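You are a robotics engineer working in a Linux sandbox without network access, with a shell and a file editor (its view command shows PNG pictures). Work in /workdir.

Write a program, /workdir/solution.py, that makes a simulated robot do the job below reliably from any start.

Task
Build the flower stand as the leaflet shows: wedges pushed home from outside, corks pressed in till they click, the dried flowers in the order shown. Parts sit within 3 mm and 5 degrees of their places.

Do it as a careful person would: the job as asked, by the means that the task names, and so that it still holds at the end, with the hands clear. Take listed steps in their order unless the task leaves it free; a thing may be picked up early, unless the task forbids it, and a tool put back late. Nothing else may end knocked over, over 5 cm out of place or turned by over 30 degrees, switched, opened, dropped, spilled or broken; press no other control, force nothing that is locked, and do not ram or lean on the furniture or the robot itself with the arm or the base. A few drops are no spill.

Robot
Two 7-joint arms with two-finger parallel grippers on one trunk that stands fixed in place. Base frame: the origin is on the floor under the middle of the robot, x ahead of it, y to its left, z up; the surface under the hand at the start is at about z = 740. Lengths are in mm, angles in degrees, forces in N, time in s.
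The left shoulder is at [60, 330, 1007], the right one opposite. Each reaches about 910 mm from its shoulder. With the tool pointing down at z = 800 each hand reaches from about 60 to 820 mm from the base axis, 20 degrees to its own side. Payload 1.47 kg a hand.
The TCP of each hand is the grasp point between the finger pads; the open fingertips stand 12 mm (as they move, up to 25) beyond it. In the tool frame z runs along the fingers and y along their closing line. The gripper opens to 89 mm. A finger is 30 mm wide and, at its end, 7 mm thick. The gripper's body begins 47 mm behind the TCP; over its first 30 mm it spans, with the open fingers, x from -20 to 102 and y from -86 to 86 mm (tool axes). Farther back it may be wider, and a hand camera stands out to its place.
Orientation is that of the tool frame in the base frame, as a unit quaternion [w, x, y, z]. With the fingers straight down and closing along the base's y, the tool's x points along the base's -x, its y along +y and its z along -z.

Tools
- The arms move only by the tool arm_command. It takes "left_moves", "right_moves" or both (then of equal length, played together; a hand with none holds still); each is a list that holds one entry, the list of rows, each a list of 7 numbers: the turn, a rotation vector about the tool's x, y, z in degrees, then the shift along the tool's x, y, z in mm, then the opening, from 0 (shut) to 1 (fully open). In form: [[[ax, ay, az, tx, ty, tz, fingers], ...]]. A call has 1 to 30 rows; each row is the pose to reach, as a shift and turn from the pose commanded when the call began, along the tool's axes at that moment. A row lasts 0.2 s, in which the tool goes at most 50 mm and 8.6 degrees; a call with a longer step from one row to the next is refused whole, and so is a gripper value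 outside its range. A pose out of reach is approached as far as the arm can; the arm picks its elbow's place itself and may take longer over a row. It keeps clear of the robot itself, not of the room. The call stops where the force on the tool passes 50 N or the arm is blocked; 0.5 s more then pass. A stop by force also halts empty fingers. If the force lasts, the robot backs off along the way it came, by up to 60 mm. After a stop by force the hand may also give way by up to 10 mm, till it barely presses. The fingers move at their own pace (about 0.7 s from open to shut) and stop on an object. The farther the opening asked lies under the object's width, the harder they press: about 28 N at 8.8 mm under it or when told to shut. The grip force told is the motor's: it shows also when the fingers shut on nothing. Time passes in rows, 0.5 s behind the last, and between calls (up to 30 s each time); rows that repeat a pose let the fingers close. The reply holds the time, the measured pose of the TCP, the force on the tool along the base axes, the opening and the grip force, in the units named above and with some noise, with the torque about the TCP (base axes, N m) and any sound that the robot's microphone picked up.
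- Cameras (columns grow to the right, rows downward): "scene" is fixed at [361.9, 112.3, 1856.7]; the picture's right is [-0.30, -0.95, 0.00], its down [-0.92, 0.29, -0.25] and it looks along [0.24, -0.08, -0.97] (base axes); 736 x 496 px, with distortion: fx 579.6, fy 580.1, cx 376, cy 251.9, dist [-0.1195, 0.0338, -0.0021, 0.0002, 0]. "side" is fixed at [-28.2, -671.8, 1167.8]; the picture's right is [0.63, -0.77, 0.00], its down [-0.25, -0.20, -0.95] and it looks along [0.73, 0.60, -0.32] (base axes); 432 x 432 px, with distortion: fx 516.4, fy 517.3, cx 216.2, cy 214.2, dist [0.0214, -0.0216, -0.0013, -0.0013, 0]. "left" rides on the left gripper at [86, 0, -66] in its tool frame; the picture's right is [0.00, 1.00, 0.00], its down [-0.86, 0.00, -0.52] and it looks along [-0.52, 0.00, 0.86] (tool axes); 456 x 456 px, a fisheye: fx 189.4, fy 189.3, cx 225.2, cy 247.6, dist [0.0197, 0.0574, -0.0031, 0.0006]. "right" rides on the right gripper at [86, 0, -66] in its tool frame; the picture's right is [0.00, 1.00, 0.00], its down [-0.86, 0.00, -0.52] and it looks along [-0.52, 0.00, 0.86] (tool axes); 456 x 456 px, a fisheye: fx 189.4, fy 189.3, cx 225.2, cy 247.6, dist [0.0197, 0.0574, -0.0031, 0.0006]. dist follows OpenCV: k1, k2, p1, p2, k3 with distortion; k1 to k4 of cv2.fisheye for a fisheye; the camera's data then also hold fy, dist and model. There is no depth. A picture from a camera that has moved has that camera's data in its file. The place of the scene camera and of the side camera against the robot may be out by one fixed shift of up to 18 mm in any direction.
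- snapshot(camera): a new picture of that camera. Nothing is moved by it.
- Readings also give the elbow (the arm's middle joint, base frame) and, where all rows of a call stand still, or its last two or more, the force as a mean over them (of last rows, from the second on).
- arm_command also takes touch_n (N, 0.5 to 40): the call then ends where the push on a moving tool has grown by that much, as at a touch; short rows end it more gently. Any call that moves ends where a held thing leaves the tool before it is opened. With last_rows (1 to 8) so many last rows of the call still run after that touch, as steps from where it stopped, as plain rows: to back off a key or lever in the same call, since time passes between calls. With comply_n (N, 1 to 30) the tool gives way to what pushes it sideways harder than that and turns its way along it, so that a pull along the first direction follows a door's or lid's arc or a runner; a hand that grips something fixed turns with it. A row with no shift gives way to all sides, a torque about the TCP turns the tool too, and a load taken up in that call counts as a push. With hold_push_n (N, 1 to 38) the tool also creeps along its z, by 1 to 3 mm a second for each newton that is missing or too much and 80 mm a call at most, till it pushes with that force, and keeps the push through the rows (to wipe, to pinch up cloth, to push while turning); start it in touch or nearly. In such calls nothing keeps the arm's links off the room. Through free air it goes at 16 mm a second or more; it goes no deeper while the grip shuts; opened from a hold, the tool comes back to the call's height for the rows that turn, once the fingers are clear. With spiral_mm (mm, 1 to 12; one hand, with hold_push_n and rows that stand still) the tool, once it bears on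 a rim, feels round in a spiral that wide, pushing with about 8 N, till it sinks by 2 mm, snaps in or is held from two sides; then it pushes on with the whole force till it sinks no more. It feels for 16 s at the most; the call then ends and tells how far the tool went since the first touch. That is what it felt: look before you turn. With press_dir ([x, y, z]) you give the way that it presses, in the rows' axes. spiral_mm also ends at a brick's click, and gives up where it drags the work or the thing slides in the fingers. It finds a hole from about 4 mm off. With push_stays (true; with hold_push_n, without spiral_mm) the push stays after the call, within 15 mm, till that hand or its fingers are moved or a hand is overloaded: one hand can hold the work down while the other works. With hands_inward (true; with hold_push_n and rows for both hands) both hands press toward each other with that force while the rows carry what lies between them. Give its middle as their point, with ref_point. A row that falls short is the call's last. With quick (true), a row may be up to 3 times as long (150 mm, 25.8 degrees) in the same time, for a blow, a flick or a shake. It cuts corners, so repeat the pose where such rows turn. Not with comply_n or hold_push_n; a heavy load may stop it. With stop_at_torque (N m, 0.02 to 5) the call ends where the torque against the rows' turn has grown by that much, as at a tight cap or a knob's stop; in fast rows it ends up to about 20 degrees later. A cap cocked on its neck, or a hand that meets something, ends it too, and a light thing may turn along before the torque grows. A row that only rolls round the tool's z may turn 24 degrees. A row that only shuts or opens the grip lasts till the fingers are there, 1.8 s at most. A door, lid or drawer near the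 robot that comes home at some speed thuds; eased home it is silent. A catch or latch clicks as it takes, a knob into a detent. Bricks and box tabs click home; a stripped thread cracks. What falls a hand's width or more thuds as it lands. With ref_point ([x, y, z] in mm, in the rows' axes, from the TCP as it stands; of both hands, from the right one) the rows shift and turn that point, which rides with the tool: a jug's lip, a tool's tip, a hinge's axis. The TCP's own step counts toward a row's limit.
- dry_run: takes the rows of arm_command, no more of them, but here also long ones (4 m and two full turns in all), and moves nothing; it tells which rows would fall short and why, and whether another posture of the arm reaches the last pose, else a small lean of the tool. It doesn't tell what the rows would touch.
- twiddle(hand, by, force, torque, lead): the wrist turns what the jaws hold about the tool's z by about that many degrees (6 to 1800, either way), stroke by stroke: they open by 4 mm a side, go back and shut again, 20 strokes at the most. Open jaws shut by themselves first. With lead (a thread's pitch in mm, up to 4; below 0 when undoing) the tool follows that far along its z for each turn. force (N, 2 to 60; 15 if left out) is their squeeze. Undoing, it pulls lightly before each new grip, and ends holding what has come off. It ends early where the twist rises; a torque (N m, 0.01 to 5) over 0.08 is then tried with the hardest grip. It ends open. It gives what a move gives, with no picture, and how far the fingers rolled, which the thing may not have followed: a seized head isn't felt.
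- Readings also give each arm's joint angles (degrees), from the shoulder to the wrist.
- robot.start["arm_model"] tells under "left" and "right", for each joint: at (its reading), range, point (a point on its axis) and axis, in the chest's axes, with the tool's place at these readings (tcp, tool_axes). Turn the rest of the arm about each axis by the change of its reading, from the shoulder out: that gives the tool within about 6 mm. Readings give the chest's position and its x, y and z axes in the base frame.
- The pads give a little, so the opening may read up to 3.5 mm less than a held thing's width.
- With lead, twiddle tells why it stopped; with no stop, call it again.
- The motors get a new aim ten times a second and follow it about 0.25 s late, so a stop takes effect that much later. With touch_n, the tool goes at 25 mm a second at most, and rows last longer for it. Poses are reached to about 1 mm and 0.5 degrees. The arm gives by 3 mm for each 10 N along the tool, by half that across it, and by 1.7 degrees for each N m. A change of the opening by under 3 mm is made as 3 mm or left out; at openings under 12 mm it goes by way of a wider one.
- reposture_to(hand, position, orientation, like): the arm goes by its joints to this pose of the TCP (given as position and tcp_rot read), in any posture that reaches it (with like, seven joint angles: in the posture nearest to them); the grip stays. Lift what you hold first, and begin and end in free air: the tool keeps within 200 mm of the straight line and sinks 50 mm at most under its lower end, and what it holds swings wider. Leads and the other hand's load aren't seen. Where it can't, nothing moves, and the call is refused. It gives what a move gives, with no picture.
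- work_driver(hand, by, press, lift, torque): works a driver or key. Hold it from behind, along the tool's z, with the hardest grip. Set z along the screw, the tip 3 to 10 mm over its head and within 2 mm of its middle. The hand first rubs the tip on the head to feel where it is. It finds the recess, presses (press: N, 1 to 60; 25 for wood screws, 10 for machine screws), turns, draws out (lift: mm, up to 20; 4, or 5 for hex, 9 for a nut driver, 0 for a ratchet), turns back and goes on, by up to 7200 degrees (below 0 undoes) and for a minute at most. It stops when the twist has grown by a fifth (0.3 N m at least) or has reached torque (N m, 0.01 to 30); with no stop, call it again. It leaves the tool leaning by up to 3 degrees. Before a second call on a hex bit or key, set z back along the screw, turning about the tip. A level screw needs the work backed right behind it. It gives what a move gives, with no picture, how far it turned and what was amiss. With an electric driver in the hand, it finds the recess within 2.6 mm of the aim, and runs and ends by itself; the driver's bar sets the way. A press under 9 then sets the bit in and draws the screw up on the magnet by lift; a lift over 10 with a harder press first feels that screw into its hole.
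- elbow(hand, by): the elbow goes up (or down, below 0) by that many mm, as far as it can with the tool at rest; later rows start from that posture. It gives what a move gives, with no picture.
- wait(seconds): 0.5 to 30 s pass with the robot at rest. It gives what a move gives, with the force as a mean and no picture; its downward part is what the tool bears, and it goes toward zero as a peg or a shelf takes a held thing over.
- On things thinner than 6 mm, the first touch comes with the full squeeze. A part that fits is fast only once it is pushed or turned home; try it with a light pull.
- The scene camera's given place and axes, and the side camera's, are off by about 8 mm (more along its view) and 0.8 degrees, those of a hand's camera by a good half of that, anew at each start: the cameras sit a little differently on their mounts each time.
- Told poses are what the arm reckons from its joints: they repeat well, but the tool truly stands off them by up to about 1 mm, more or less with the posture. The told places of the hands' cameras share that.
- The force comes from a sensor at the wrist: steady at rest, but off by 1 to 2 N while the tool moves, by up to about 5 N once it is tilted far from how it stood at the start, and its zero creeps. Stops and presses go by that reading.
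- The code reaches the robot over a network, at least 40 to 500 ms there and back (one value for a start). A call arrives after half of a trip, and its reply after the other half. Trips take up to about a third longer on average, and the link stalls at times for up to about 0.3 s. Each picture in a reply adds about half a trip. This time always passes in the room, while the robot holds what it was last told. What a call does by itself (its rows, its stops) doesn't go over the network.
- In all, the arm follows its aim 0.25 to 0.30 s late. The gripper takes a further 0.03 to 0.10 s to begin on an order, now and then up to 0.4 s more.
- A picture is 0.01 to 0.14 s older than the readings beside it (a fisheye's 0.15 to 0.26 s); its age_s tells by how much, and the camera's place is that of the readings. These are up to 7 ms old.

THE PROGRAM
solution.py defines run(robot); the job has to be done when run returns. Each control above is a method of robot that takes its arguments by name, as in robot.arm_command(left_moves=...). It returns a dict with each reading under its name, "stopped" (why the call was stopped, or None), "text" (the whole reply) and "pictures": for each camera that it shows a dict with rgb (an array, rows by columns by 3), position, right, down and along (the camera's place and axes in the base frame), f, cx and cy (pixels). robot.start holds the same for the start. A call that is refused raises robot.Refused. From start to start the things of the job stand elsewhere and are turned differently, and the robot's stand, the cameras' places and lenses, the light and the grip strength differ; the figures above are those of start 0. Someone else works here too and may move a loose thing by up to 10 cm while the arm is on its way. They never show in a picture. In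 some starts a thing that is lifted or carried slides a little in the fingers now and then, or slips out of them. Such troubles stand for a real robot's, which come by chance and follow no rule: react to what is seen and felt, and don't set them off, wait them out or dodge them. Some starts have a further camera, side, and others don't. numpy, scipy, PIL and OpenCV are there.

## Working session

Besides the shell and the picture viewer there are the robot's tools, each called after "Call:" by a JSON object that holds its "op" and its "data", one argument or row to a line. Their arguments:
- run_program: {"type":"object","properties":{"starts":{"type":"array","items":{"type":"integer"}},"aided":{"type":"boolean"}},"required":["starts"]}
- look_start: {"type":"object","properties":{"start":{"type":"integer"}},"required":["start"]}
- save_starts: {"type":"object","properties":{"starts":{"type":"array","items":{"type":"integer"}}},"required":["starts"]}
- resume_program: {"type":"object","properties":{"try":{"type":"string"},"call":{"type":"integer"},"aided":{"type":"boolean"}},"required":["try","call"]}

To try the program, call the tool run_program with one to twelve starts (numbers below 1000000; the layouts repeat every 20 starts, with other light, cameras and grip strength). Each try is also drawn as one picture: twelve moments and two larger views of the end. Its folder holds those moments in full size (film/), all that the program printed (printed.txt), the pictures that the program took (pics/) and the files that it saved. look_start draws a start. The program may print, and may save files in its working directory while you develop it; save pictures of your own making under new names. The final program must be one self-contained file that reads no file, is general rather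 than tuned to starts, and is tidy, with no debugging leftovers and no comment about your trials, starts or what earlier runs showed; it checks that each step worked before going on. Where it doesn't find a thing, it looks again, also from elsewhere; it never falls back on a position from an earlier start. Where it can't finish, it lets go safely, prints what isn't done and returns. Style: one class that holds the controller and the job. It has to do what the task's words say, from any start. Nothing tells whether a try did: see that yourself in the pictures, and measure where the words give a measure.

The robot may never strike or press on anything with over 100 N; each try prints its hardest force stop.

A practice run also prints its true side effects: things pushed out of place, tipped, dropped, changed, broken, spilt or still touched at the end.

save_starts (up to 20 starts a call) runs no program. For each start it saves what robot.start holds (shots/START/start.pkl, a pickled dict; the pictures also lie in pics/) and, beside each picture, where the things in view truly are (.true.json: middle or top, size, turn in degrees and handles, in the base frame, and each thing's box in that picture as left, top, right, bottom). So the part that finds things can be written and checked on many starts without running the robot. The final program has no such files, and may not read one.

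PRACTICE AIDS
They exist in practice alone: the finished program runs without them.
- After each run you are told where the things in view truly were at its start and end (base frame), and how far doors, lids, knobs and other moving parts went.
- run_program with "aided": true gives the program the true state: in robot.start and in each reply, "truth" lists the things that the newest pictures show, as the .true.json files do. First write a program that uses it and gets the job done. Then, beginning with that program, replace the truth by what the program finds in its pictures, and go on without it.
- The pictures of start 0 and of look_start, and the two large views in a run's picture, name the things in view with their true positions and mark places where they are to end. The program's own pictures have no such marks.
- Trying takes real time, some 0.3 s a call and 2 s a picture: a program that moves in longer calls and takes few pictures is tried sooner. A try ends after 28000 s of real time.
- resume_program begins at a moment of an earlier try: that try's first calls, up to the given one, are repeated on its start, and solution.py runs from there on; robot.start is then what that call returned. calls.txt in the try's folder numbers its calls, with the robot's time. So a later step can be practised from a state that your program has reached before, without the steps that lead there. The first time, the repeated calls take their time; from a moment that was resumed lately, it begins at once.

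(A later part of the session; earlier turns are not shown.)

```bash
cd /workdir; cat src/32_move.py src/40_see.py
```

```text
    # ------------------------------------------------------------ moving

    def tool(self, hand):
        axes = Rotation.from_quat(np.roll(self.state[hand + '_tcp_rot'], -1)).as_matrix()
        return pose(self.state[hand + '_position'], axes)

    def joints(self, hand):
        return np.array(self.state[hand + '_joint angles'])

    def width(self, hand):
        return self.state[hand + '_grip_width']

    def command(self, control, **arguments):
        """Makes a call that moves the robot, and follows what the hand holds."""
        self.state = control(**arguments)
        self.after_call(control, arguments)  #DBG
        self.clicked |= any(sound in str(self.state.get('heard')) for sound in ('snap', 'click'))
        if self.load:
            hand, thing = self.load.hand, self.load.thing
            thing.pose = self.tool(hand) @ inverse(self.load.grasp.pose)
            if self.width(hand) < 1.4:
                self.load = None
                self.lose(thing)
                raise RuntimeError(f'the {thing.kind} slipped out of the fingers')
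            if self.width(hand) < self.load.grasp.least - 1:
                self.load.grasp.least, self.load.grasp.short = 0, None
                raise RuntimeError(f'the {thing.kind} has turned in the fingers')

    def go(self, hand, *goals, pace=44.0, **options):
        """Moves the tool straight from goal to goal, by so many mm a row; returns how far it ends from the last."""
        steps, last = [], self.tool(hand)
        for goal in goals:
            count = int(max(apart(last, goal) / pace, norm(turn_between(last, goal)) / 7.8)) + 1
            steps, last = steps + [blend(last, goal, (k + 1) / count) for k in range(count)], goal
        steps += [last] * (len(steps) > 1 and not options)
        for some in np.array_split(steps, (len(steps) + 25) // 26):
            start = self.tool(hand)
            rows = [[*turn_between(start, step), *(inverse(start) @ step)[:3, 3], self.openings[hand] / WIDEST]
                    for step in some]
            self.command(self.robot.arm_command, **{hand + '_moves': [np.round(rows, 3).tolist()]}, **options)
            if self.state['stopped'] or apart(self.tool(hand), some[-1]) > 5:
                break
        return apart(self.tool(hand), last)

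    def grip(self, hand, opening):
        self.openings[hand] = opening
        self.go(hand, self.tool(hand))

    def feel(self, hand, force, *goals):
        """Goes slowly from goal to goal till the tool meets something; returns how far it ends from the last."""
        return self.go(hand, *goals, pace=5, touch_n=force)

    def push_down(self, hand, force, aside=np.zeros(3), **options):
        tool = self.tool(hand)
        self.go(hand, *[moved(tool, aside * share) for share in (0.4, 0.8, 1, 1)], hold_push_n=force,
                press_dir=(-tool[2, :3]).round(4).tolist(), **options)

    @staticmethod
    def relief(things):
        """Height maps of the table, the leaflet and these things; each has them wider by a further margin."""
        x = np.arange(MAP_SIZE[0]) + MAP_CORNER[0]
        ground = np.select([x < TABLE_EDGE - 10, x < LEAFLET + 35], [0, TABLE], TABLE + 1.7 * (x - LEAFLET))
        heights = np.repeat(ground, MAP_SIZE[1]).astype(np.float32)
        for thing in things:
            points = carry(thing.pose, thing.shape.cloud).astype(np.float32)
            np.maximum.at(heights, cells(points), points[:, 2])
        maps = [cv2.morphologyEx(heights.reshape(MAP_SIZE), cv2.MORPH_CLOSE, np.ones((3, 3)))]
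        for size in (3, 5, 7, 13):
            maps.append(cv2.dilate(maps[-1], cv2.getStructuringElement(cv2.MORPH_ELLIPSE, (size, size))))
        return maps

    @staticmethod
    def headroom(heights, poses, cloud):
        """For each pose, how far the cloud stays above the height map."""
        points = carry_all(np.asarray(poses, np.float32), cloud)
        return (points[..., 2] - heights.ravel()[cells(points)]).min(1)

    def arm_room(self, heights, hand, joints):
        """For each posture, how far the wrist and the forearm stay above the height map."""
        elbows, wrists = self.forward(hand, joints)[3][:, [3, 5], None].transpose(1, 0, 2, 3)
        points = np.concatenate([wrists + share * (elbows - wrists) + ARM_GIRTH for share in (0, 0.15, 0.3, 0.5)], 1)
        return (points[..., 2] - heights.ravel()[cells(points)]).min(1)

    def bulk(self, hand):
        """Points on the gripper and on what it holds, in the tool's frame."""
        cloud = gripper_cloud(round(max(self.width(hand), self.openings[hand])),
                              round(self.width(hand) if self.load else self.openings[hand]))
        if self.load and self.load.hand == hand:
            cloud = np.r_[cloud, carry(inverse(self.load.grasp.pose), self.load.thing.shape.cloud[::5])]
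        return cloud.astype(np.float32)

    def obstacles(self):
        return self.known(self.load.thing) if self.load else self.known()

    def safe_height(self):
        """The height to keep above while things stand in unknown places."""
        heights = [thing.shape.corners[:, 2].max() + 25 for thing in self.things if thing.pose is None]
        return TABLE + max(heights, default=0)

    def nearness(self, hand, joints):
        """For each posture of this arm, how far it is from the other arm."""
        bones = []
        for side, angles in ((hand, joints), (other_hand(hand), self.joints(other_hand(hand))[None])):
            frame, tcp, _, points = self.forward(side, angles)
            chain = np.stack([points[:, 3], points[:, 5], tcp - 200 * frame[..., 2], tcp, tcp + frame @ (95, 0, -60)], 1)
            bones.append(np.concatenate([chain[:, 1:] + share * (chain[:, :-1] - chain[:, 1:])
                                         for share in (0, 0.33, 0.67)], 1))
        return norm(bones[0][:, :, None] - bones[1][0]).min((1, 2))

    def ascent(self, hand, start, joints):
        """Poses and postures straight above this one; higher up they draw in where the arm is too short."""
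        inward = unit((self.shoulder(hand) - start[:3, 3]) * (1, 1, 0))
        poses, postures, pulls = [start], [joints], np.array([0, 8, 16, 28])
        for step in range(12):
            options = [moved(poses[-1], 25 * Z + pull * inward) for pull in pulls]
            found, strain = self.postures(hand, options, postures[-1])
            best = np.argmin(strain + (0.1 if step > 1 else 2) * pulls)
            if np.isinf(strain[best]) or poses[-1][2, 3] > 1150:
                break
            poses, postures = poses + [options[best]], postures + [found[best]]
        return np.array(poses), np.array(postures)

    def travel(self, hand, goal, like=None):
        """Takes the hand to a pose in free air: up, across as low as is clear, and down."""
        (joints,), (strain,) = self.postures(hand, [goal], like)
        if np.isinf(strain):
            raise RuntimeError('a pose is out of reach')
        (ups, leaving), (downs, coming) = self.ascent(hand, self.tool(hand), self.joints(hand)), self.ascent(hand, goal, joints)
        heights, cloud = self.relief(self.obstacles())[-1], self.bulk(hand)
        lowest = [carry_all(poses, cloud)[..., 2].min(1) for poses in (ups, downs)]
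        routes = []
        for level in self.safe_height() + np.arange(0, 400, 15):
            up, down = (min(np.searchsorted(low, level), len(low) - 1) for low in lowest)
            postures = np.linspace(leaving[up], coming[down], 41)
            across = self.tool_poses(hand, postures)
            across[:, :3, 3] += np.linspace((ups[up] - across[0])[:3, 3], (downs[down] - across[-1])[:3, 3], 41)
            room = min(self.headroom(heights, across, cloud).min(), self.arm_room(heights, hand, postures).min() + 10)
            routes.append((room, up, down, postures, across))
            if room > 15:
                break
        room, up, down, postures, across = max(routes, key=lambda route: route[0])
        if room < 0 and goal is not AT_EASE[hand]:
            self.rest(hand)
            raise RuntimeError('there is no clear way')
        if self.nearness(hand, np.r_[postures, coming[:down]]).min() < ARMS_APART and goal is not AT_EASE[hand]:
            self.rest(other_hand(hand))
        way_up, way_down = thin_out(ups[:up + 1]), thin_out(downs[down::-1])
        change = np.abs(coming[down] - leaving[up])
        plain = postures[:, 5].min() > 15 and change[2] < 25 and change[4] < 70 and abs(joints[6]) < 160
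        if not plain or self.go(hand, *way_up, ups[up], *thin_out(across), downs[down], *way_down, goal) > 4:
            if plain and self.state['stopped'] and 'force' in self.state['stopped']:
                raise RuntimeError('the hand met something on its way')
            if self.tool(hand)[2, 3] < ups[up][2, 3] - 5 and not plain:
                self.go(hand, *way_up)
            self.command(self.robot.reposture_to, hand=hand, position=downs[down][:3, 3].tolist(),
                         orientation=np.roll(Rotation.from_matrix(downs[down][:3, :3]).as_quat(), 1).tolist(),
                         like=coming[down].tolist())
            if apart(self.tool(hand), downs[down]) > 5 or down and self.go(hand, *way_down, goal) > 4:
                raise RuntimeError('the hand did not get there')

    def rest(self, hand):
        if apart(self.tool(hand), AT_EASE[hand]) > 20:
            self.travel(hand, AT_EASE[hand])

    # ------------------------------------------------------------ cameras

    def take_view(self, hand, picture):
        """A hand camera's picture, with the camera's pose as the calibrated mount gives it."""
        left, _, right = np.linalg.svd(np.c_[picture['right'], picture['down'], picture['along']])
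        self.mounts.setdefault(hand, inverse(self.tool(hand)) @ pose(picture['position'], left @ right))
        rgb = cv2.GaussianBlur(picture['rgb'].astype(np.float32), (0, 0), 0.6)
        gripper = Record(pose=self.tool(hand), shape=gripper_shape(round(self.width(hand))))
        view = Record(hand=hand, pose=gripper.pose @ self.mounts[hand], lens=picture, rgb=rgb, gripper=gripper,
                      shades=cv2.transform(rgb, SHADES) / np.percentile(rgb[60:280, 80:-80], 80), colours={})
        if hand not in self.rays:
            self.rays[hand] = self.pixel_rays(view)
        return view

    def pixel_rays(self, view):
        """The rays of every second pixel in the camera's axes; they are zero outside the picture's circle."""
        lens, (rows, columns) = view.lens, view.rgb.shape[:2]
        pixels = np.stack(np.meshgrid(np.arange(0.5, columns, 2), np.arange(0.5, rows, 2)), -1)
        flat = (pixels - (lens['cx'], lens['cy'])) / (lens['f'], lens['fy'])
        angles = np.linspace(0, 1.5, 300)
        angle = np.interp(norm(flat), angles * np.polyval([*lens['dist'][::-1], 1], angles ** 2), angles)[..., None]
        rays = np.concatenate([unit(flat) * np.sin(angle), np.cos(angle)], -1)
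        return (rays * self.in_picture(view, pixels)[..., None]).astype(np.float32)

    @staticmethod
    def project(view, points):
        lens, camera = view.lens, view.pose.astype(points.dtype)
        local = (points - camera[:3, 3]) @ camera[:3, :3]
        off_axis = np.sqrt(local[..., 0] ** 2 + local[..., 1] ** 2) + 1e-6
        angle = np.minimum(np.arctan2(off_axis, local[..., 2]), 1.5)
        (k1, k2, k3, k4), square = map(float, lens['dist']), angle * angle
        scale = angle * (1 + square * (k1 + square * (k2 + square * (k3 + square * k4)))) / off_axis
        return np.stack([lens['f'] * scale * local[..., 0] + lens['cx'],
                         lens['fy'] * scale * local[..., 1] + lens['cy']], -1).astype(np.float32)

    @staticmethod
    def in_picture(view, pixels):
        size = np.array(view.rgb.shape[1::-1])
        return ((norm(pixels - (view.lens['cx'], view.lens['cy'])) < 0.5 * size[0])
                & (pixels > 5).all(-1) & (pixels < size - 6).all(-1))

    @staticmethod
    def depth(eye, rays, things, margin):
        """How far each ray from the eye goes before it meets one of the things."""
        result = np.full(len(rays), np.inf)
        for thing in things:
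            toward = carry(thing.pose, thing.shape.middle) - eye
            along = rays @ toward
            gap = toward @ toward - (thing.shape.radius + 4) ** 2
            near = gap < np.maximum(along, 0) ** 2
            if near.any():
                result[near] = np.minimum(result[near], first_hit(
                    thing.shape.solids, carry(inverse(thing.pose), eye), rays[near] @ thing.pose[:3, :3], margin))
        return result

    def balance_white(self, hand, views):
        """Takes the commonest bright colour that the camera saw on the table for neutral."""
        ground = np.stack(np.meshgrid(np.arange(430.0, 830, 8), np.arange(-600.0, 600, 8), TABLE), -1).reshape(-1, 3)
        colours = []
        for view in views:
            pixels = self.project(view, ground)
            column, row = pixels[self.in_picture(view, pixels) & (pixels[:, 1] < 290)].astype(int).T
            colours.append(view.rgb[row, column] + 1)
        colours = np.concatenate(colours)
        colours = colours[(colours[:, 1] > np.percentile(colours[:, 1], 40)) & (colours.max(1) < 250)]
        tints = np.log(colours) @ TINTS[:2].T
        alike = np.ones(len(tints), bool)
        for _ in range(4):
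            alike = (np.abs(tints - np.median(tints[alike], 0)) < (0.1, 0.03)).all(1)
        self.whites[hand] = np.median(colours[alike], 0).astype(np.float32)

    def colour_map(self, view, colour):
        """How much each pixel speaks for (1) or against (-1) that colour."""
        if not view.colours:
            smooth = cv2.GaussianBlur(view.rgb, (0, 0), 0.7) / self.whites[view.hand]
            red, green, blue = cv2.split(np.log(smooth + 0.03))
            unclipped = np.maximum(red, green + np.minimum(green - blue, 0.2))
            view.tints = cv2.transform(cv2.merge([np.where(view.rgb[..., 0] > 248, unclipped, red), green, blue]), TINTS)
        if colour not in view.colours:
            bounds = cv2.split(cv2.transform(view.tints, np.array(COLOURS[colour])))
            votes = np.clip(np.minimum.reduce(bounds), -1, 1)
            view.colours[colour] = (votes + cv2.erode(votes, None)) / 2 if colour == 'oak' else votes
        return view.colours[colour]

    # ------------------------------------------------------------ fitting models to pictures

    def visible_edges(self, view, thing, others):
        """The edge samples of the thing that the view should show, and how far each can be trusted."""
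        model, eye = thing.shape.edges, view.pose[:3, 3]
        rays = model.points - carry(inverse(thing.pose), eye)
        distance = norm(rays)
        rays = rays / distance[:, None]
        facing = -dot(model.normals, rays[:, None])
        wide = model.widths * facing * (view.lens['f'] / distance)[:, None]
        outline = (facing[:, 0] > 0) != (facing[:, 1] > 0)
        crease = ~model.smooth & (facing > 0).all(1)
        chosen = np.flatnonzero((outline | crease) & (np.abs(dot(rays, model.tangents)) < 0.95))
        chosen = chosen[self.in_picture(view, self.project(view, carry(thing.pose, model.points[chosen])))]
        world = rays[chosen] @ thing.pose[:3, :3].T
        free = np.minimum(self.depth(eye, world, [thing, *others], -0.7), self.depth(eye, world, [view.gripper], 2.0))
        chosen = chosen[free > distance[chosen]]
        narrow = ~model.smooth & (np.where(outline, wide.max(1), wide.min(1)) < 3.5)
        trust = np.where(narrow, np.where(outline, 0.4, 0.15), 1.0)
        return Record(view=view, thing=thing, chosen=chosen, outline=outline[chosen], trust=trust[chosen])

    def measure_edges(self, edges, reach, by_colour):
        """Finds how many pixels each edge sample lies from the edge in the picture, and how clear that is."""
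        view, model, place = edges.view, edges.thing.shape.edges, edges.thing.pose
        points, tangents = carry(place, model.points[edges.chosen]), model.tangents[edges.chosen] @ place[:3, :3].T
        rays = points - view.pose[:3, 3]
        across = unit(np.cross(rays, tangents))
        across *= np.sign(dot(across, model.normals[edges.chosen].sum(1) @ place[:3, :3].T))[:, None]
        pixel = norm(rays)[:, None] / view.lens['f']
        at = self.project(view, points)
        step = self.project(view, points + pixel * across) - at
        aside = 1.3 * unit(self.project(view, points + pixel * tangents) - at)
        offsets = np.arange(-reach - 1.5, reach + 1.6, 0.5, dtype=np.float32)
        line = at[:, None] + offsets[:, None] * step[:, None]
        picture = self.colour_map(view, edges.thing.shape.colour) if by_colour else view.shades
        strips = [cv2.remap(picture, line + side * aside[:, None], None, cv2.INTER_LINEAR) for side in (-1, 0, 1)]
        profile = sum(strips) / 3
        if by_colour:
            slope = np.maximum(profile[:, :-4] - profile[:, 4:], 0) * edges.outline[:, None] * 0.3
        else:
            slope = norm(profile[:, 4:] - profile[:, :-4])
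        peaks = (slope[:, 1:-1] >= slope[:, :-2]) & (slope[:, 1:-1] > slope[:, 2:])
        best = 1 + np.argmax(peaks * np.sqrt(slope[:, 1:-1]) * np.exp(-(offsets[3:-3] / reach) ** 2), 1)
        rows = np.arange(len(best))
        before, top, after = (slope[rows, best + k] for k in (-1, 0, 1))
        edges.offset = offsets[best + 2] + 0.25 * np.clip((after - before) / (2 * top - before - after + 1e-6), -1, 1)
        slant = 0 if by_colour else norm((strips[2] - strips[0])[rows, best + 2])
        edges.clear = peaks[rows, best - 1] * top ** 2 / (top ** 2 + 2 * slant ** 2 + 0.05 ** 2)
        edges.points, edges.across = points, across / pixel

    def fit(self, things, views, freedoms, stages, others=()):
        """Moves things and cameras, as far as the freedoms let them, till the models' edges lie on the pictures'.

        Returns the edge samples as last measured.
        """
        spread = np.concatenate([freedom.spread for freedom in freedoms])
        total, samples = np.zeros(len(spread)), []
        for number, (reach, by_colour) in enumerate(stages):
            if number % 2 == 0:
                samples = [self.visible_edges(view, thing, [other for other in (*things, *others) if other is not thing])
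                           for view in views for thing in things]
                samples = [edges for edges in samples if len(edges.chosen)]
            if not samples:
                break
            for edges in samples:
                self.measure_edges(edges, reach, by_colour or edges.thing.kind in self.bycolour)
            slopes = np.concatenate([np.concatenate([self.edge_slopes(edges, freedom) for freedom in freedoms], 1)
                                     for edges in samples])
            offsets = np.concatenate([edges.offset for edges in samples])
            weights = np.concatenate([edges.clear * edges.trust for edges in samples])
            change = np.zeros(len(spread))
            for scale in (reach, reach / 2, reach / 3, reach / 3):
                weighted = slopes.T * (weights / (1 + ((offsets - slopes @ change) / scale) ** 2) ** 2)
                change = np.linalg.solve(weighted @ slopes + np.diag(spread ** -2.0),
                                         weighted @ offsets - total / spread ** 2)
            total += change
            for edges, moves in zip(samples, np.split(slopes @ change, np.cumsum([len(e.chosen) for e in samples]))):
                edges.offset -= moves
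            for freedom, twist in zip(freedoms, change.reshape(-1, 6)):
                motion = pose(twist[:3]) @ turn(twist[3:], 1)
                freedom.motion = freedom.motion @ motion
                for member in freedom.members:
                    frame = member.pose if freedom.frame is None else freedom.frame
                    member.pose = frame @ motion @ inverse(frame) @ member.pose
                if freedom.frame is not None:
                    freedom.frame = moved(freedom.frame, freedom.frame[:3, :3] @ twist[:3])
        return samples

    @staticmethod
    def agreement(samples, things):
        """The share of the things' edges that the pictures bear out."""
        samples = [edges for edges in samples if among(edges.thing, things)]
        borne = sum(edges.trust @ (edges.clear * np.exp(-edges.offset ** 2)) for edges in samples)
        return borne / (sum(edges.trust.sum() for edges in samples) + 5)

    @staticmethod
    def edge_slopes(edges, freedom):
        """How many pixels the edge samples move for each mm and degree of a freedom."""
        for member, sign in ((edges.thing, 1), (edges.view, -1)):
            if among(member, freedom.members):
                frame = member.pose if freedom.frame is None else freedom.frame
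                across = sign * edges.across @ frame[:3, :3]
                return np.c_[across, np.radians(np.cross(carry(inverse(frame), edges.points), across))]
        return np.zeros((len(edges.chosen), 6))

    def fill(self, thing, views):
        """By what share more of the thing's area in view shows its colour than not."""
        points, normals = carry(thing.pose, thing.shape.faces.points), thing.shape.faces.normals @ thing.pose[:3, :3].T
        gain = total = 0
        for view in views:
            eye, pixels = view.pose[:3, 3], self.project(view, points)
            rays = unit(points - eye)
            free = self.depth(eye, rays, [*self.known(thing), view.gripper], 0.5) > norm(points - eye) - 2
            areas = np.maximum(-dot(normals, rays), 0) * free * self.in_picture(view, pixels)
            areas *= np.minimum(1, 250 / norm(points - eye)) ** 6
            gain += areas @ cv2.remap(self.colour_map(view, thing.shape.colour), pixels[None], None, cv2.INTER_LINEAR)[0]
            total += areas.sum()
        return gain / (total + 60)
```

```bash
cd /workdir; cat src/45_find.py src/50_world.py
```

```text
    # ------------------------------------------------------------ searching pictures for things

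    def cover(self, view, things, afresh=True):
        """Marks in the view how far away known things are, and which colour they account for."""
        eye, rays = view.pose[:3, 3], (self.rays[view.hand] @ view.pose[:3, :3].T).reshape(-1, 3)
        if afresh:
            to_table = (TABLE - eye[2]) / np.minimum(rays[:, 2], -1e-3)
            view.range = np.where(rays.any(1), self.depth(eye, rays, [view.gripper], 2.0), 0)
            beyond = eye[0] + to_table * rays[:, 0] < TABLE_EDGE
            view.accounted = {colour: beyond & (colour in ('oak', 'walnut', 'slate', 'cream')) for colour in COLOURS}
        for thing in things:
            depth = self.depth(eye, rays, [thing], 2.0)
            view.range = np.minimum(view.range, depth + 4)
            view.accounted[thing.shape.colour] |= depth < np.inf

    def votes(self, view, colour, points):
        """Whether the view shows that colour at the points (1) or not (-1), and whether they are hidden from it."""
        rows, columns = view.rgb.shape[:2]
        pixels = self.project(view, points) + 0.5
        column = np.clip(pixels[..., 0], 0, columns - 1).astype(np.int32)
        row = np.clip(pixels[..., 1], 0, rows - 1).astype(np.int32)
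        coarse = (row >> 1) * self.rays[view.hand].shape[1] + (column >> 1)
        distance = norm(points - view.pose[:3, 3].astype(points.dtype))
        seen, sharpness = view.range[coarse] > distance, np.minimum(1, 300 / distance) ** 4
        vote = self.colour_map(view, colour)[row, column]
        return sharpness * np.where(seen & ~(view.accounted[colour][coarse] & (vote > 0)), vote, 0), sharpness * ~seen

    def silhouette(self, model, poses, views, step=1):
        """For each pose, how much more of the thing's area shows its colour than not, and how much of it counts."""
        poses, (gain, counted) = poses.astype(np.float32), np.zeros((2, len(poses)))
        points = carry_all(poses, model.faces.points[::step].astype(np.float32))
        normals = step * model.faces.normals[::step].astype(np.float32) @ poses[:, :3, :3].transpose(0, 2, 1)
        for view in views:
            areas = np.maximum(dot(normals, unit(view.pose[:3, 3].astype(np.float32) - points)), 0)
            vote, hidden = self.votes(view, model.colour, points)
            gain += dot(areas, vote - 0.1 * hidden)
            counted += dot(areas, np.abs(vote))
        return gain, counted

    def coloured_points(self, colour, views, points):
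        """Those of the points at which the views agree on that colour."""
        votes = np.array([self.votes(view, colour, points)[0] for view in views])
        return points[votes.sum(0) > 0.3 * np.abs(votes).sum(0) + min(0.55, 0.25 * len(views))]

    def best_views(self, views, point, count):
        """The nearest views that have the point in the picture."""
        views = [view for view in views if self.in_picture(view, self.project(view, point))]
        return sorted(views, key=lambda view: norm(view.pose[:3, 3] - point))[:count]

    def guess_poses(self, kind, rest, seeds, count):
        """Random poses in that way of resting which put some point of the thing on one of the seeds."""
        model, random = SHAPES[kind], self.random
        poses = motions(np.zeros((count, 3)), np.outer(random.uniform(0, 360, count), Z)) @ rest
        anchors = model.middle + 0.8 * (random.choice(model.faces.points, count) - model.middle)
        poses[:, :3, 3] = random.choice(seeds, count) - dot(poses[:, :3, :3], anchors[:, None])
        lowest = poses[:, 2, 3] + carry(rest, model.corners)[:, 2].min()
        level = TABLE + model.levels[np.abs(lowest[:, None] - TABLE - model.levels).argmin(1)]
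        poses[:, 2, 3] += np.where((lowest < level + 10) | (kind in FLAT_THINGS), level - lowest, 0)
        return poses

    def climb(self, kind, poses, views, sizes, tilting):
        """Improves each pose by random steps of falling size, for the thing's silhouette to match the views."""
        model, trials = SHAPES[kind], 20
        for size in sizes:
            steps = self.random.normal(size=(len(poses), trials, 6)) * self.random.random((len(poses), trials, 1))
            steps[:, 0] = steps[:, :trials // 2, 2:5] = 0
            steps = size * model.span * steps.reshape(-1, 6) * [1, 1, kind not in FLAT_THINGS, tilting, tilting, 1]
            tried = np.repeat(poses, trials, 0)
            middles = carry_all(tried, model.middle[None])[:, 0]
            tried[:, :3, 3] -= middles
            tried = motions(middles + steps[:, :3], steps[:, 3:] * 80 / model.span) @ tried
            tried[:, 2, 3] += np.maximum(0, TABLE - carry_all(tried, model.corners)[..., 2].min(1))
            gains = self.silhouette(model, tried, views, 2 if size > 0.1 else 1)[0].reshape(-1, trials)
            poses = tried[np.arange(len(poses)) * trials + gains.argmax(1)]
        order = np.argsort(-gains.max(1))
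        return poses[order], gains.max(1)[order]

    @staticmethod
    def distinct(model, poses, share=0.5):
        """The poses without those that are much like an earlier one."""
        kept = []
        for place in poses:
            corners = carry_all(place @ model.symmetries, model.corners)
            if all(norm(corners - carry(other, model.corners)).max(1).min() > share * model.span for other in kept):
                kept.append(place)
        return np.array(kept)

    @staticmethod
    def at_rest(kind, place, within):
        """The pose of rest on a level surface that is near this pose, if there is one."""
        model = SHAPES[kind]
        ups = (model.rests[:, None] @ model.symmetries)[..., 2, :3].reshape(-1, 3)
        if len(model.symmetries) > 2:
            ups = (model.rests @ turn(Z, 180 - heading(place[2])))[:, 2, :3]
        up = ups[np.argmax(ups @ place[2, :3])]
        if up @ place[2, :3] > np.cos(np.radians(6 + 150 / model.span)):
            place = about(carry(place, model.middle), tip_onto(place[:3, :3] @ up, Z)) @ place
            gaps = TABLE + model.levels - carry(place, model.corners)[:, 2].min()
            if np.abs(gaps).min() < within:
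                return moved(place, Z * gaps[np.abs(gaps).argmin()])
        return None

    def rate(self, thing, views, free, stages, others):
        """Fits a thing to the views, and notes how well its edges and its colour then agree with them."""
        thing.edges = self.agreement(self.fit([thing], views, [free], stages, others), [thing])
        gain, counted = self.silhouette(thing.shape, thing.pose[None], views)
        thing.fill = gain[0] / (counted[0] + 30)
        thing.score = thing.edges + 0.3 * thing.fill + 0.07 * thing.level - 0.15 * (thing.pose[2, 2] < -0.5)
        return thing

    def try_pose(self, kind, place, level, views, others):
        """Fits a thing to the views from this pose, level or free to tilt."""
        thing = Record(kind=kind, shape=SHAPES[kind], pose=place, level=level)
        shifts, turns = ((4, 4, 0.1), (0.03, 0.03, 6)) if level else (3, 6)
        stages = WIDE_STAGES if kind in LARGE_THINGS else STAGES
        return self.rate(thing, views, freedom([thing], pose(self.middle(thing)), shifts, turns), stages, others)

    def best_fit(self, kind, seeds, views, others):
        """The pose in which a thing of that kind best accounts for the coloured points."""
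        model, flat, poses = SHAPES[kind], kind in FLAT_THINGS, []
        for rest in model.rests:
            guesses = self.guess_poses(kind, rest, seeds, 300)
            poses += list(guesses[np.argsort(-self.silhouette(model, guesses, views, 3)[0])[:4]])
        poses, gains = self.climb(kind, np.array(poses), views, (0.35, 0.25, 0.2, 0.12), False)
        poses = self.distinct(model, poses[gains >= gains[0] - 0.5 * abs(gains[0])])[:6]
        if kind in LARGE_THINGS:
            poses, gains = self.climb(kind, poses[:2], views, (0.25, 0.2, 0.15, 0.1, 0.1, 0.07, 0.05), False)
            place = self.at_rest(kind, poses[0], 12)
            fits = [self.try_pose(kind, poses[0] if place is None else place, place is not None, views, others)]
            fits += [self.try_pose(kind, fits[0].pose @ other, fits[0].level, views, others)
                     for other in LOOK_ALIKES[kind.split()[-1]]]
            if flat or max(thing.edges for thing in fits) > self.sure:
                return max(fits, key=lambda thing: thing.score)
        poses = self.distinct(model, [*poses, *[poses[0] @ about(model.middle, turn(axis, 180)) for axis in (X, Y, Z)]])
        poses, gains = self.climb(kind, poses, views, (0.2, 0.12, 0.08, 0.05), False)
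        tilted, more = self.climb(kind, poses[:3], views, (0.25, 0.2, 0.15, 0.1, 0.07, 0.05), True)
        poses, gains, fits = np.r_[poses, tilted], np.r_[gains, more], []
        for place in self.distinct(model, poses[gains >= gains.max() - 0.25 * abs(gains.max())], 0.25)[:8]:
            fits.append(self.try_pose(kind, place, False, views, others))
            place = self.at_rest(kind, fits[-1].pose, 5)
            if place is not None:
                fits.append(self.try_pose(kind, place, True, views, others))
        return max(fits, key=lambda thing: thing.score)

    def search(self, kind, count, views, known, points):
        """Looks among the points for so many things of a kind that are none of the known things."""
        model, found, doubtful = SHAPES[kind], [], []
        seeds = self.coloured_points(model.colour, views, points)
        for _ in range(count + 4):
            if len(found) == count or len(seeds) < 2:
                break
            crowd = cKDTree(seeds).query_ball_point(seeds, model.span, return_length=True)
            middle = seeds[np.argmax(crowd * np.interp(seeds[:, 0], (780, 860), (1, 0.1)))]
            near = norm(seeds - middle) < 1.2 * model.span
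            chosen = self.best_views(views, middle.astype(float), 10 if kind in FLAT_THINGS else 6)
            thing = self.best_fit(kind, seeds[near], chosen, [*known, *found])
            self.log('search', kind, len(seeds), near.sum(), carry(thing.pose, model.middle).round(1), 'fill %.2f edges %.2f' % (thing.fill, thing.edges), thing.level)  #DBG
            if thing.fill > 0.3 and thing.edges > self.sure:
                found.append(thing)
                for view in views:
                    self.cover(view, [thing], afresh=False)
                seeds = self.coloured_points(model.colour, views, seeds)
            else:
                doubtful += [thing] * bool(thing.fill > 0 and thing.edges + 0.1 * thing.fill > 0.8 * self.sure)
                seeds = seeds[~near]
        for thing in sorted(doubtful, key=lambda each: -each.score):
            if len(found) < count and all(norm(self.middle(thing) - self.middle(other)) > model.span for other in found):
                found.append(thing)
                for view in views:
                    self.cover(view, [thing], afresh=False)
        return found

    @staticmethod
    def middle(thing):
        return carry(thing.pose, thing.shape.middle)

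    # ------------------------------------------------------------ keeping track of where things are

    def known(self, *left_out):
        return [thing for thing in self.things if thing.pose is not None and not among(thing, left_out)]

    def of_kind(self, kind):
        return [thing for thing in self.things if thing.kind == kind]

    def stand(self):
        """The plinth and all that has been put on it."""
        return [self.plinth, *[thing for thing in self.things if thing.seat is not None]]

    def search_points(self, kind, around, reach):
        """A grid of the points within reach of a place that a thing of that kind might fill."""
        model = SHAPES[kind]
        heights = {round(level + z - carry(rest, model.corners)[:, 2].min()) for rest in model.rests
                   for level in model.levels[:2] for z in [carry(rest, model.middle)[2]]}
        if kind in ('post', 'tube'):
            heights |= {25, 80}
        if reach < 400 and kind not in FLAT_THINGS:
            heights |= {30, 45, 60, 80, 100, 120, 135}
        step = np.clip(model.span / 6, 4, 12)
        points = np.stack(np.meshgrid(np.arange(TABLE_EDGE, 890, step), np.arange(-700, 600, step),
                                      TABLE + np.array(sorted(heights))), -1).reshape(-1, 3)
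        return points[norm(points[:, :2] - around[:2]) < reach].astype(np.float32)

    def find_lost(self, views, around, reach, kinds=KIT):
        """Searches the views, within reach of a place, for the things whose whereabouts are unknown."""
        for view in views:
            self.cover(view, self.known())
        for kind in dict.fromkeys(kinds):
            lost = [thing for thing in self.of_kind(kind) if thing.pose is None]
            found = self.as_laid_out(kind, views) if lost and kind in LAID_OUT else []
            if lost and not found:
                found = self.search(kind, len(lost), views, self.known(), self.search_points(kind, around, reach))
            for thing, match in zip(lost, found):
                thing.pose, thing.level = match.pose, match.level

    def as_laid_out(self, kind, views):
        """The thing in its place on the tray, if the views show it there."""
        holder, places = LAID_OUT[kind]
        holder, fits = self.of_kind(holder)[0], []
        for place in places * (holder.pose is not None):
            thing = Record(kind=kind, shape=SHAPES[kind], pose=holder.pose @ place, level=kind not in FLOWERS)
            if thing.level:
                free, stages = freedom([thing], thing.pose, (1, 0.6, 0.1), (0.1, 0.05, 0.5)), STAGES[2:]
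            else:
                free, stages = freedom([thing], thing.pose @ shift(z=25), 0.3, (2, 2, 0.1)), STAGES
            fits.append(self.rate(thing, self.best_views(views, self.middle(thing), 5), free, stages, self.known()))
            self.log('laid out', kind, 'fill %.2f edges %.2f' % (thing.fill, thing.edges))  #DBG
        found = sorted([thing for thing in fits if thing.edges > 0.22 and (thing.fill > 0.2 or kind == 'sign')],
                       key=lambda thing: -thing.score)[:1]
        for view in views:
            self.cover(view, found, afresh=False)
        return found

    def calibrate(self, views):
        """Finds the large things and, by them, how the cameras truly sit on the hands."""
        for hand in HANDS:
            self.balance_white(hand, [view for view in views if view.hand == hand])
        for self.sure, kinds, stages in ((0.0, LARGE_THINGS[:2], [(reach, True) for reach in (12, 10, 8, 6, 4, 3)]),
                                         (0.4, LARGE_THINGS, [(reach, False) for reach in (5, 4, 3, 2, 2, 1.5)])):
            for thing in self.things:
                thing.pose = None
            self.find_lost(views, np.zeros(3), np.inf, kinds)
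            mounts = [freedom([view for view in views if view.hand == hand], None, 6, 0.7) for hand in HANDS]
            shakes = [freedom([view], None, 0.3, 0.08) for view in views]
            places = [freedom([thing], thing.pose, (8, 8, 0.05), (0.02, 0.02, 3)) for thing in self.known()]
            self.fit(self.known(), views, mounts + shakes + places, stages)
            for hand, mount in zip(HANDS, mounts):
                self.mounts[hand] = self.mounts[hand] @ mount.motion
```

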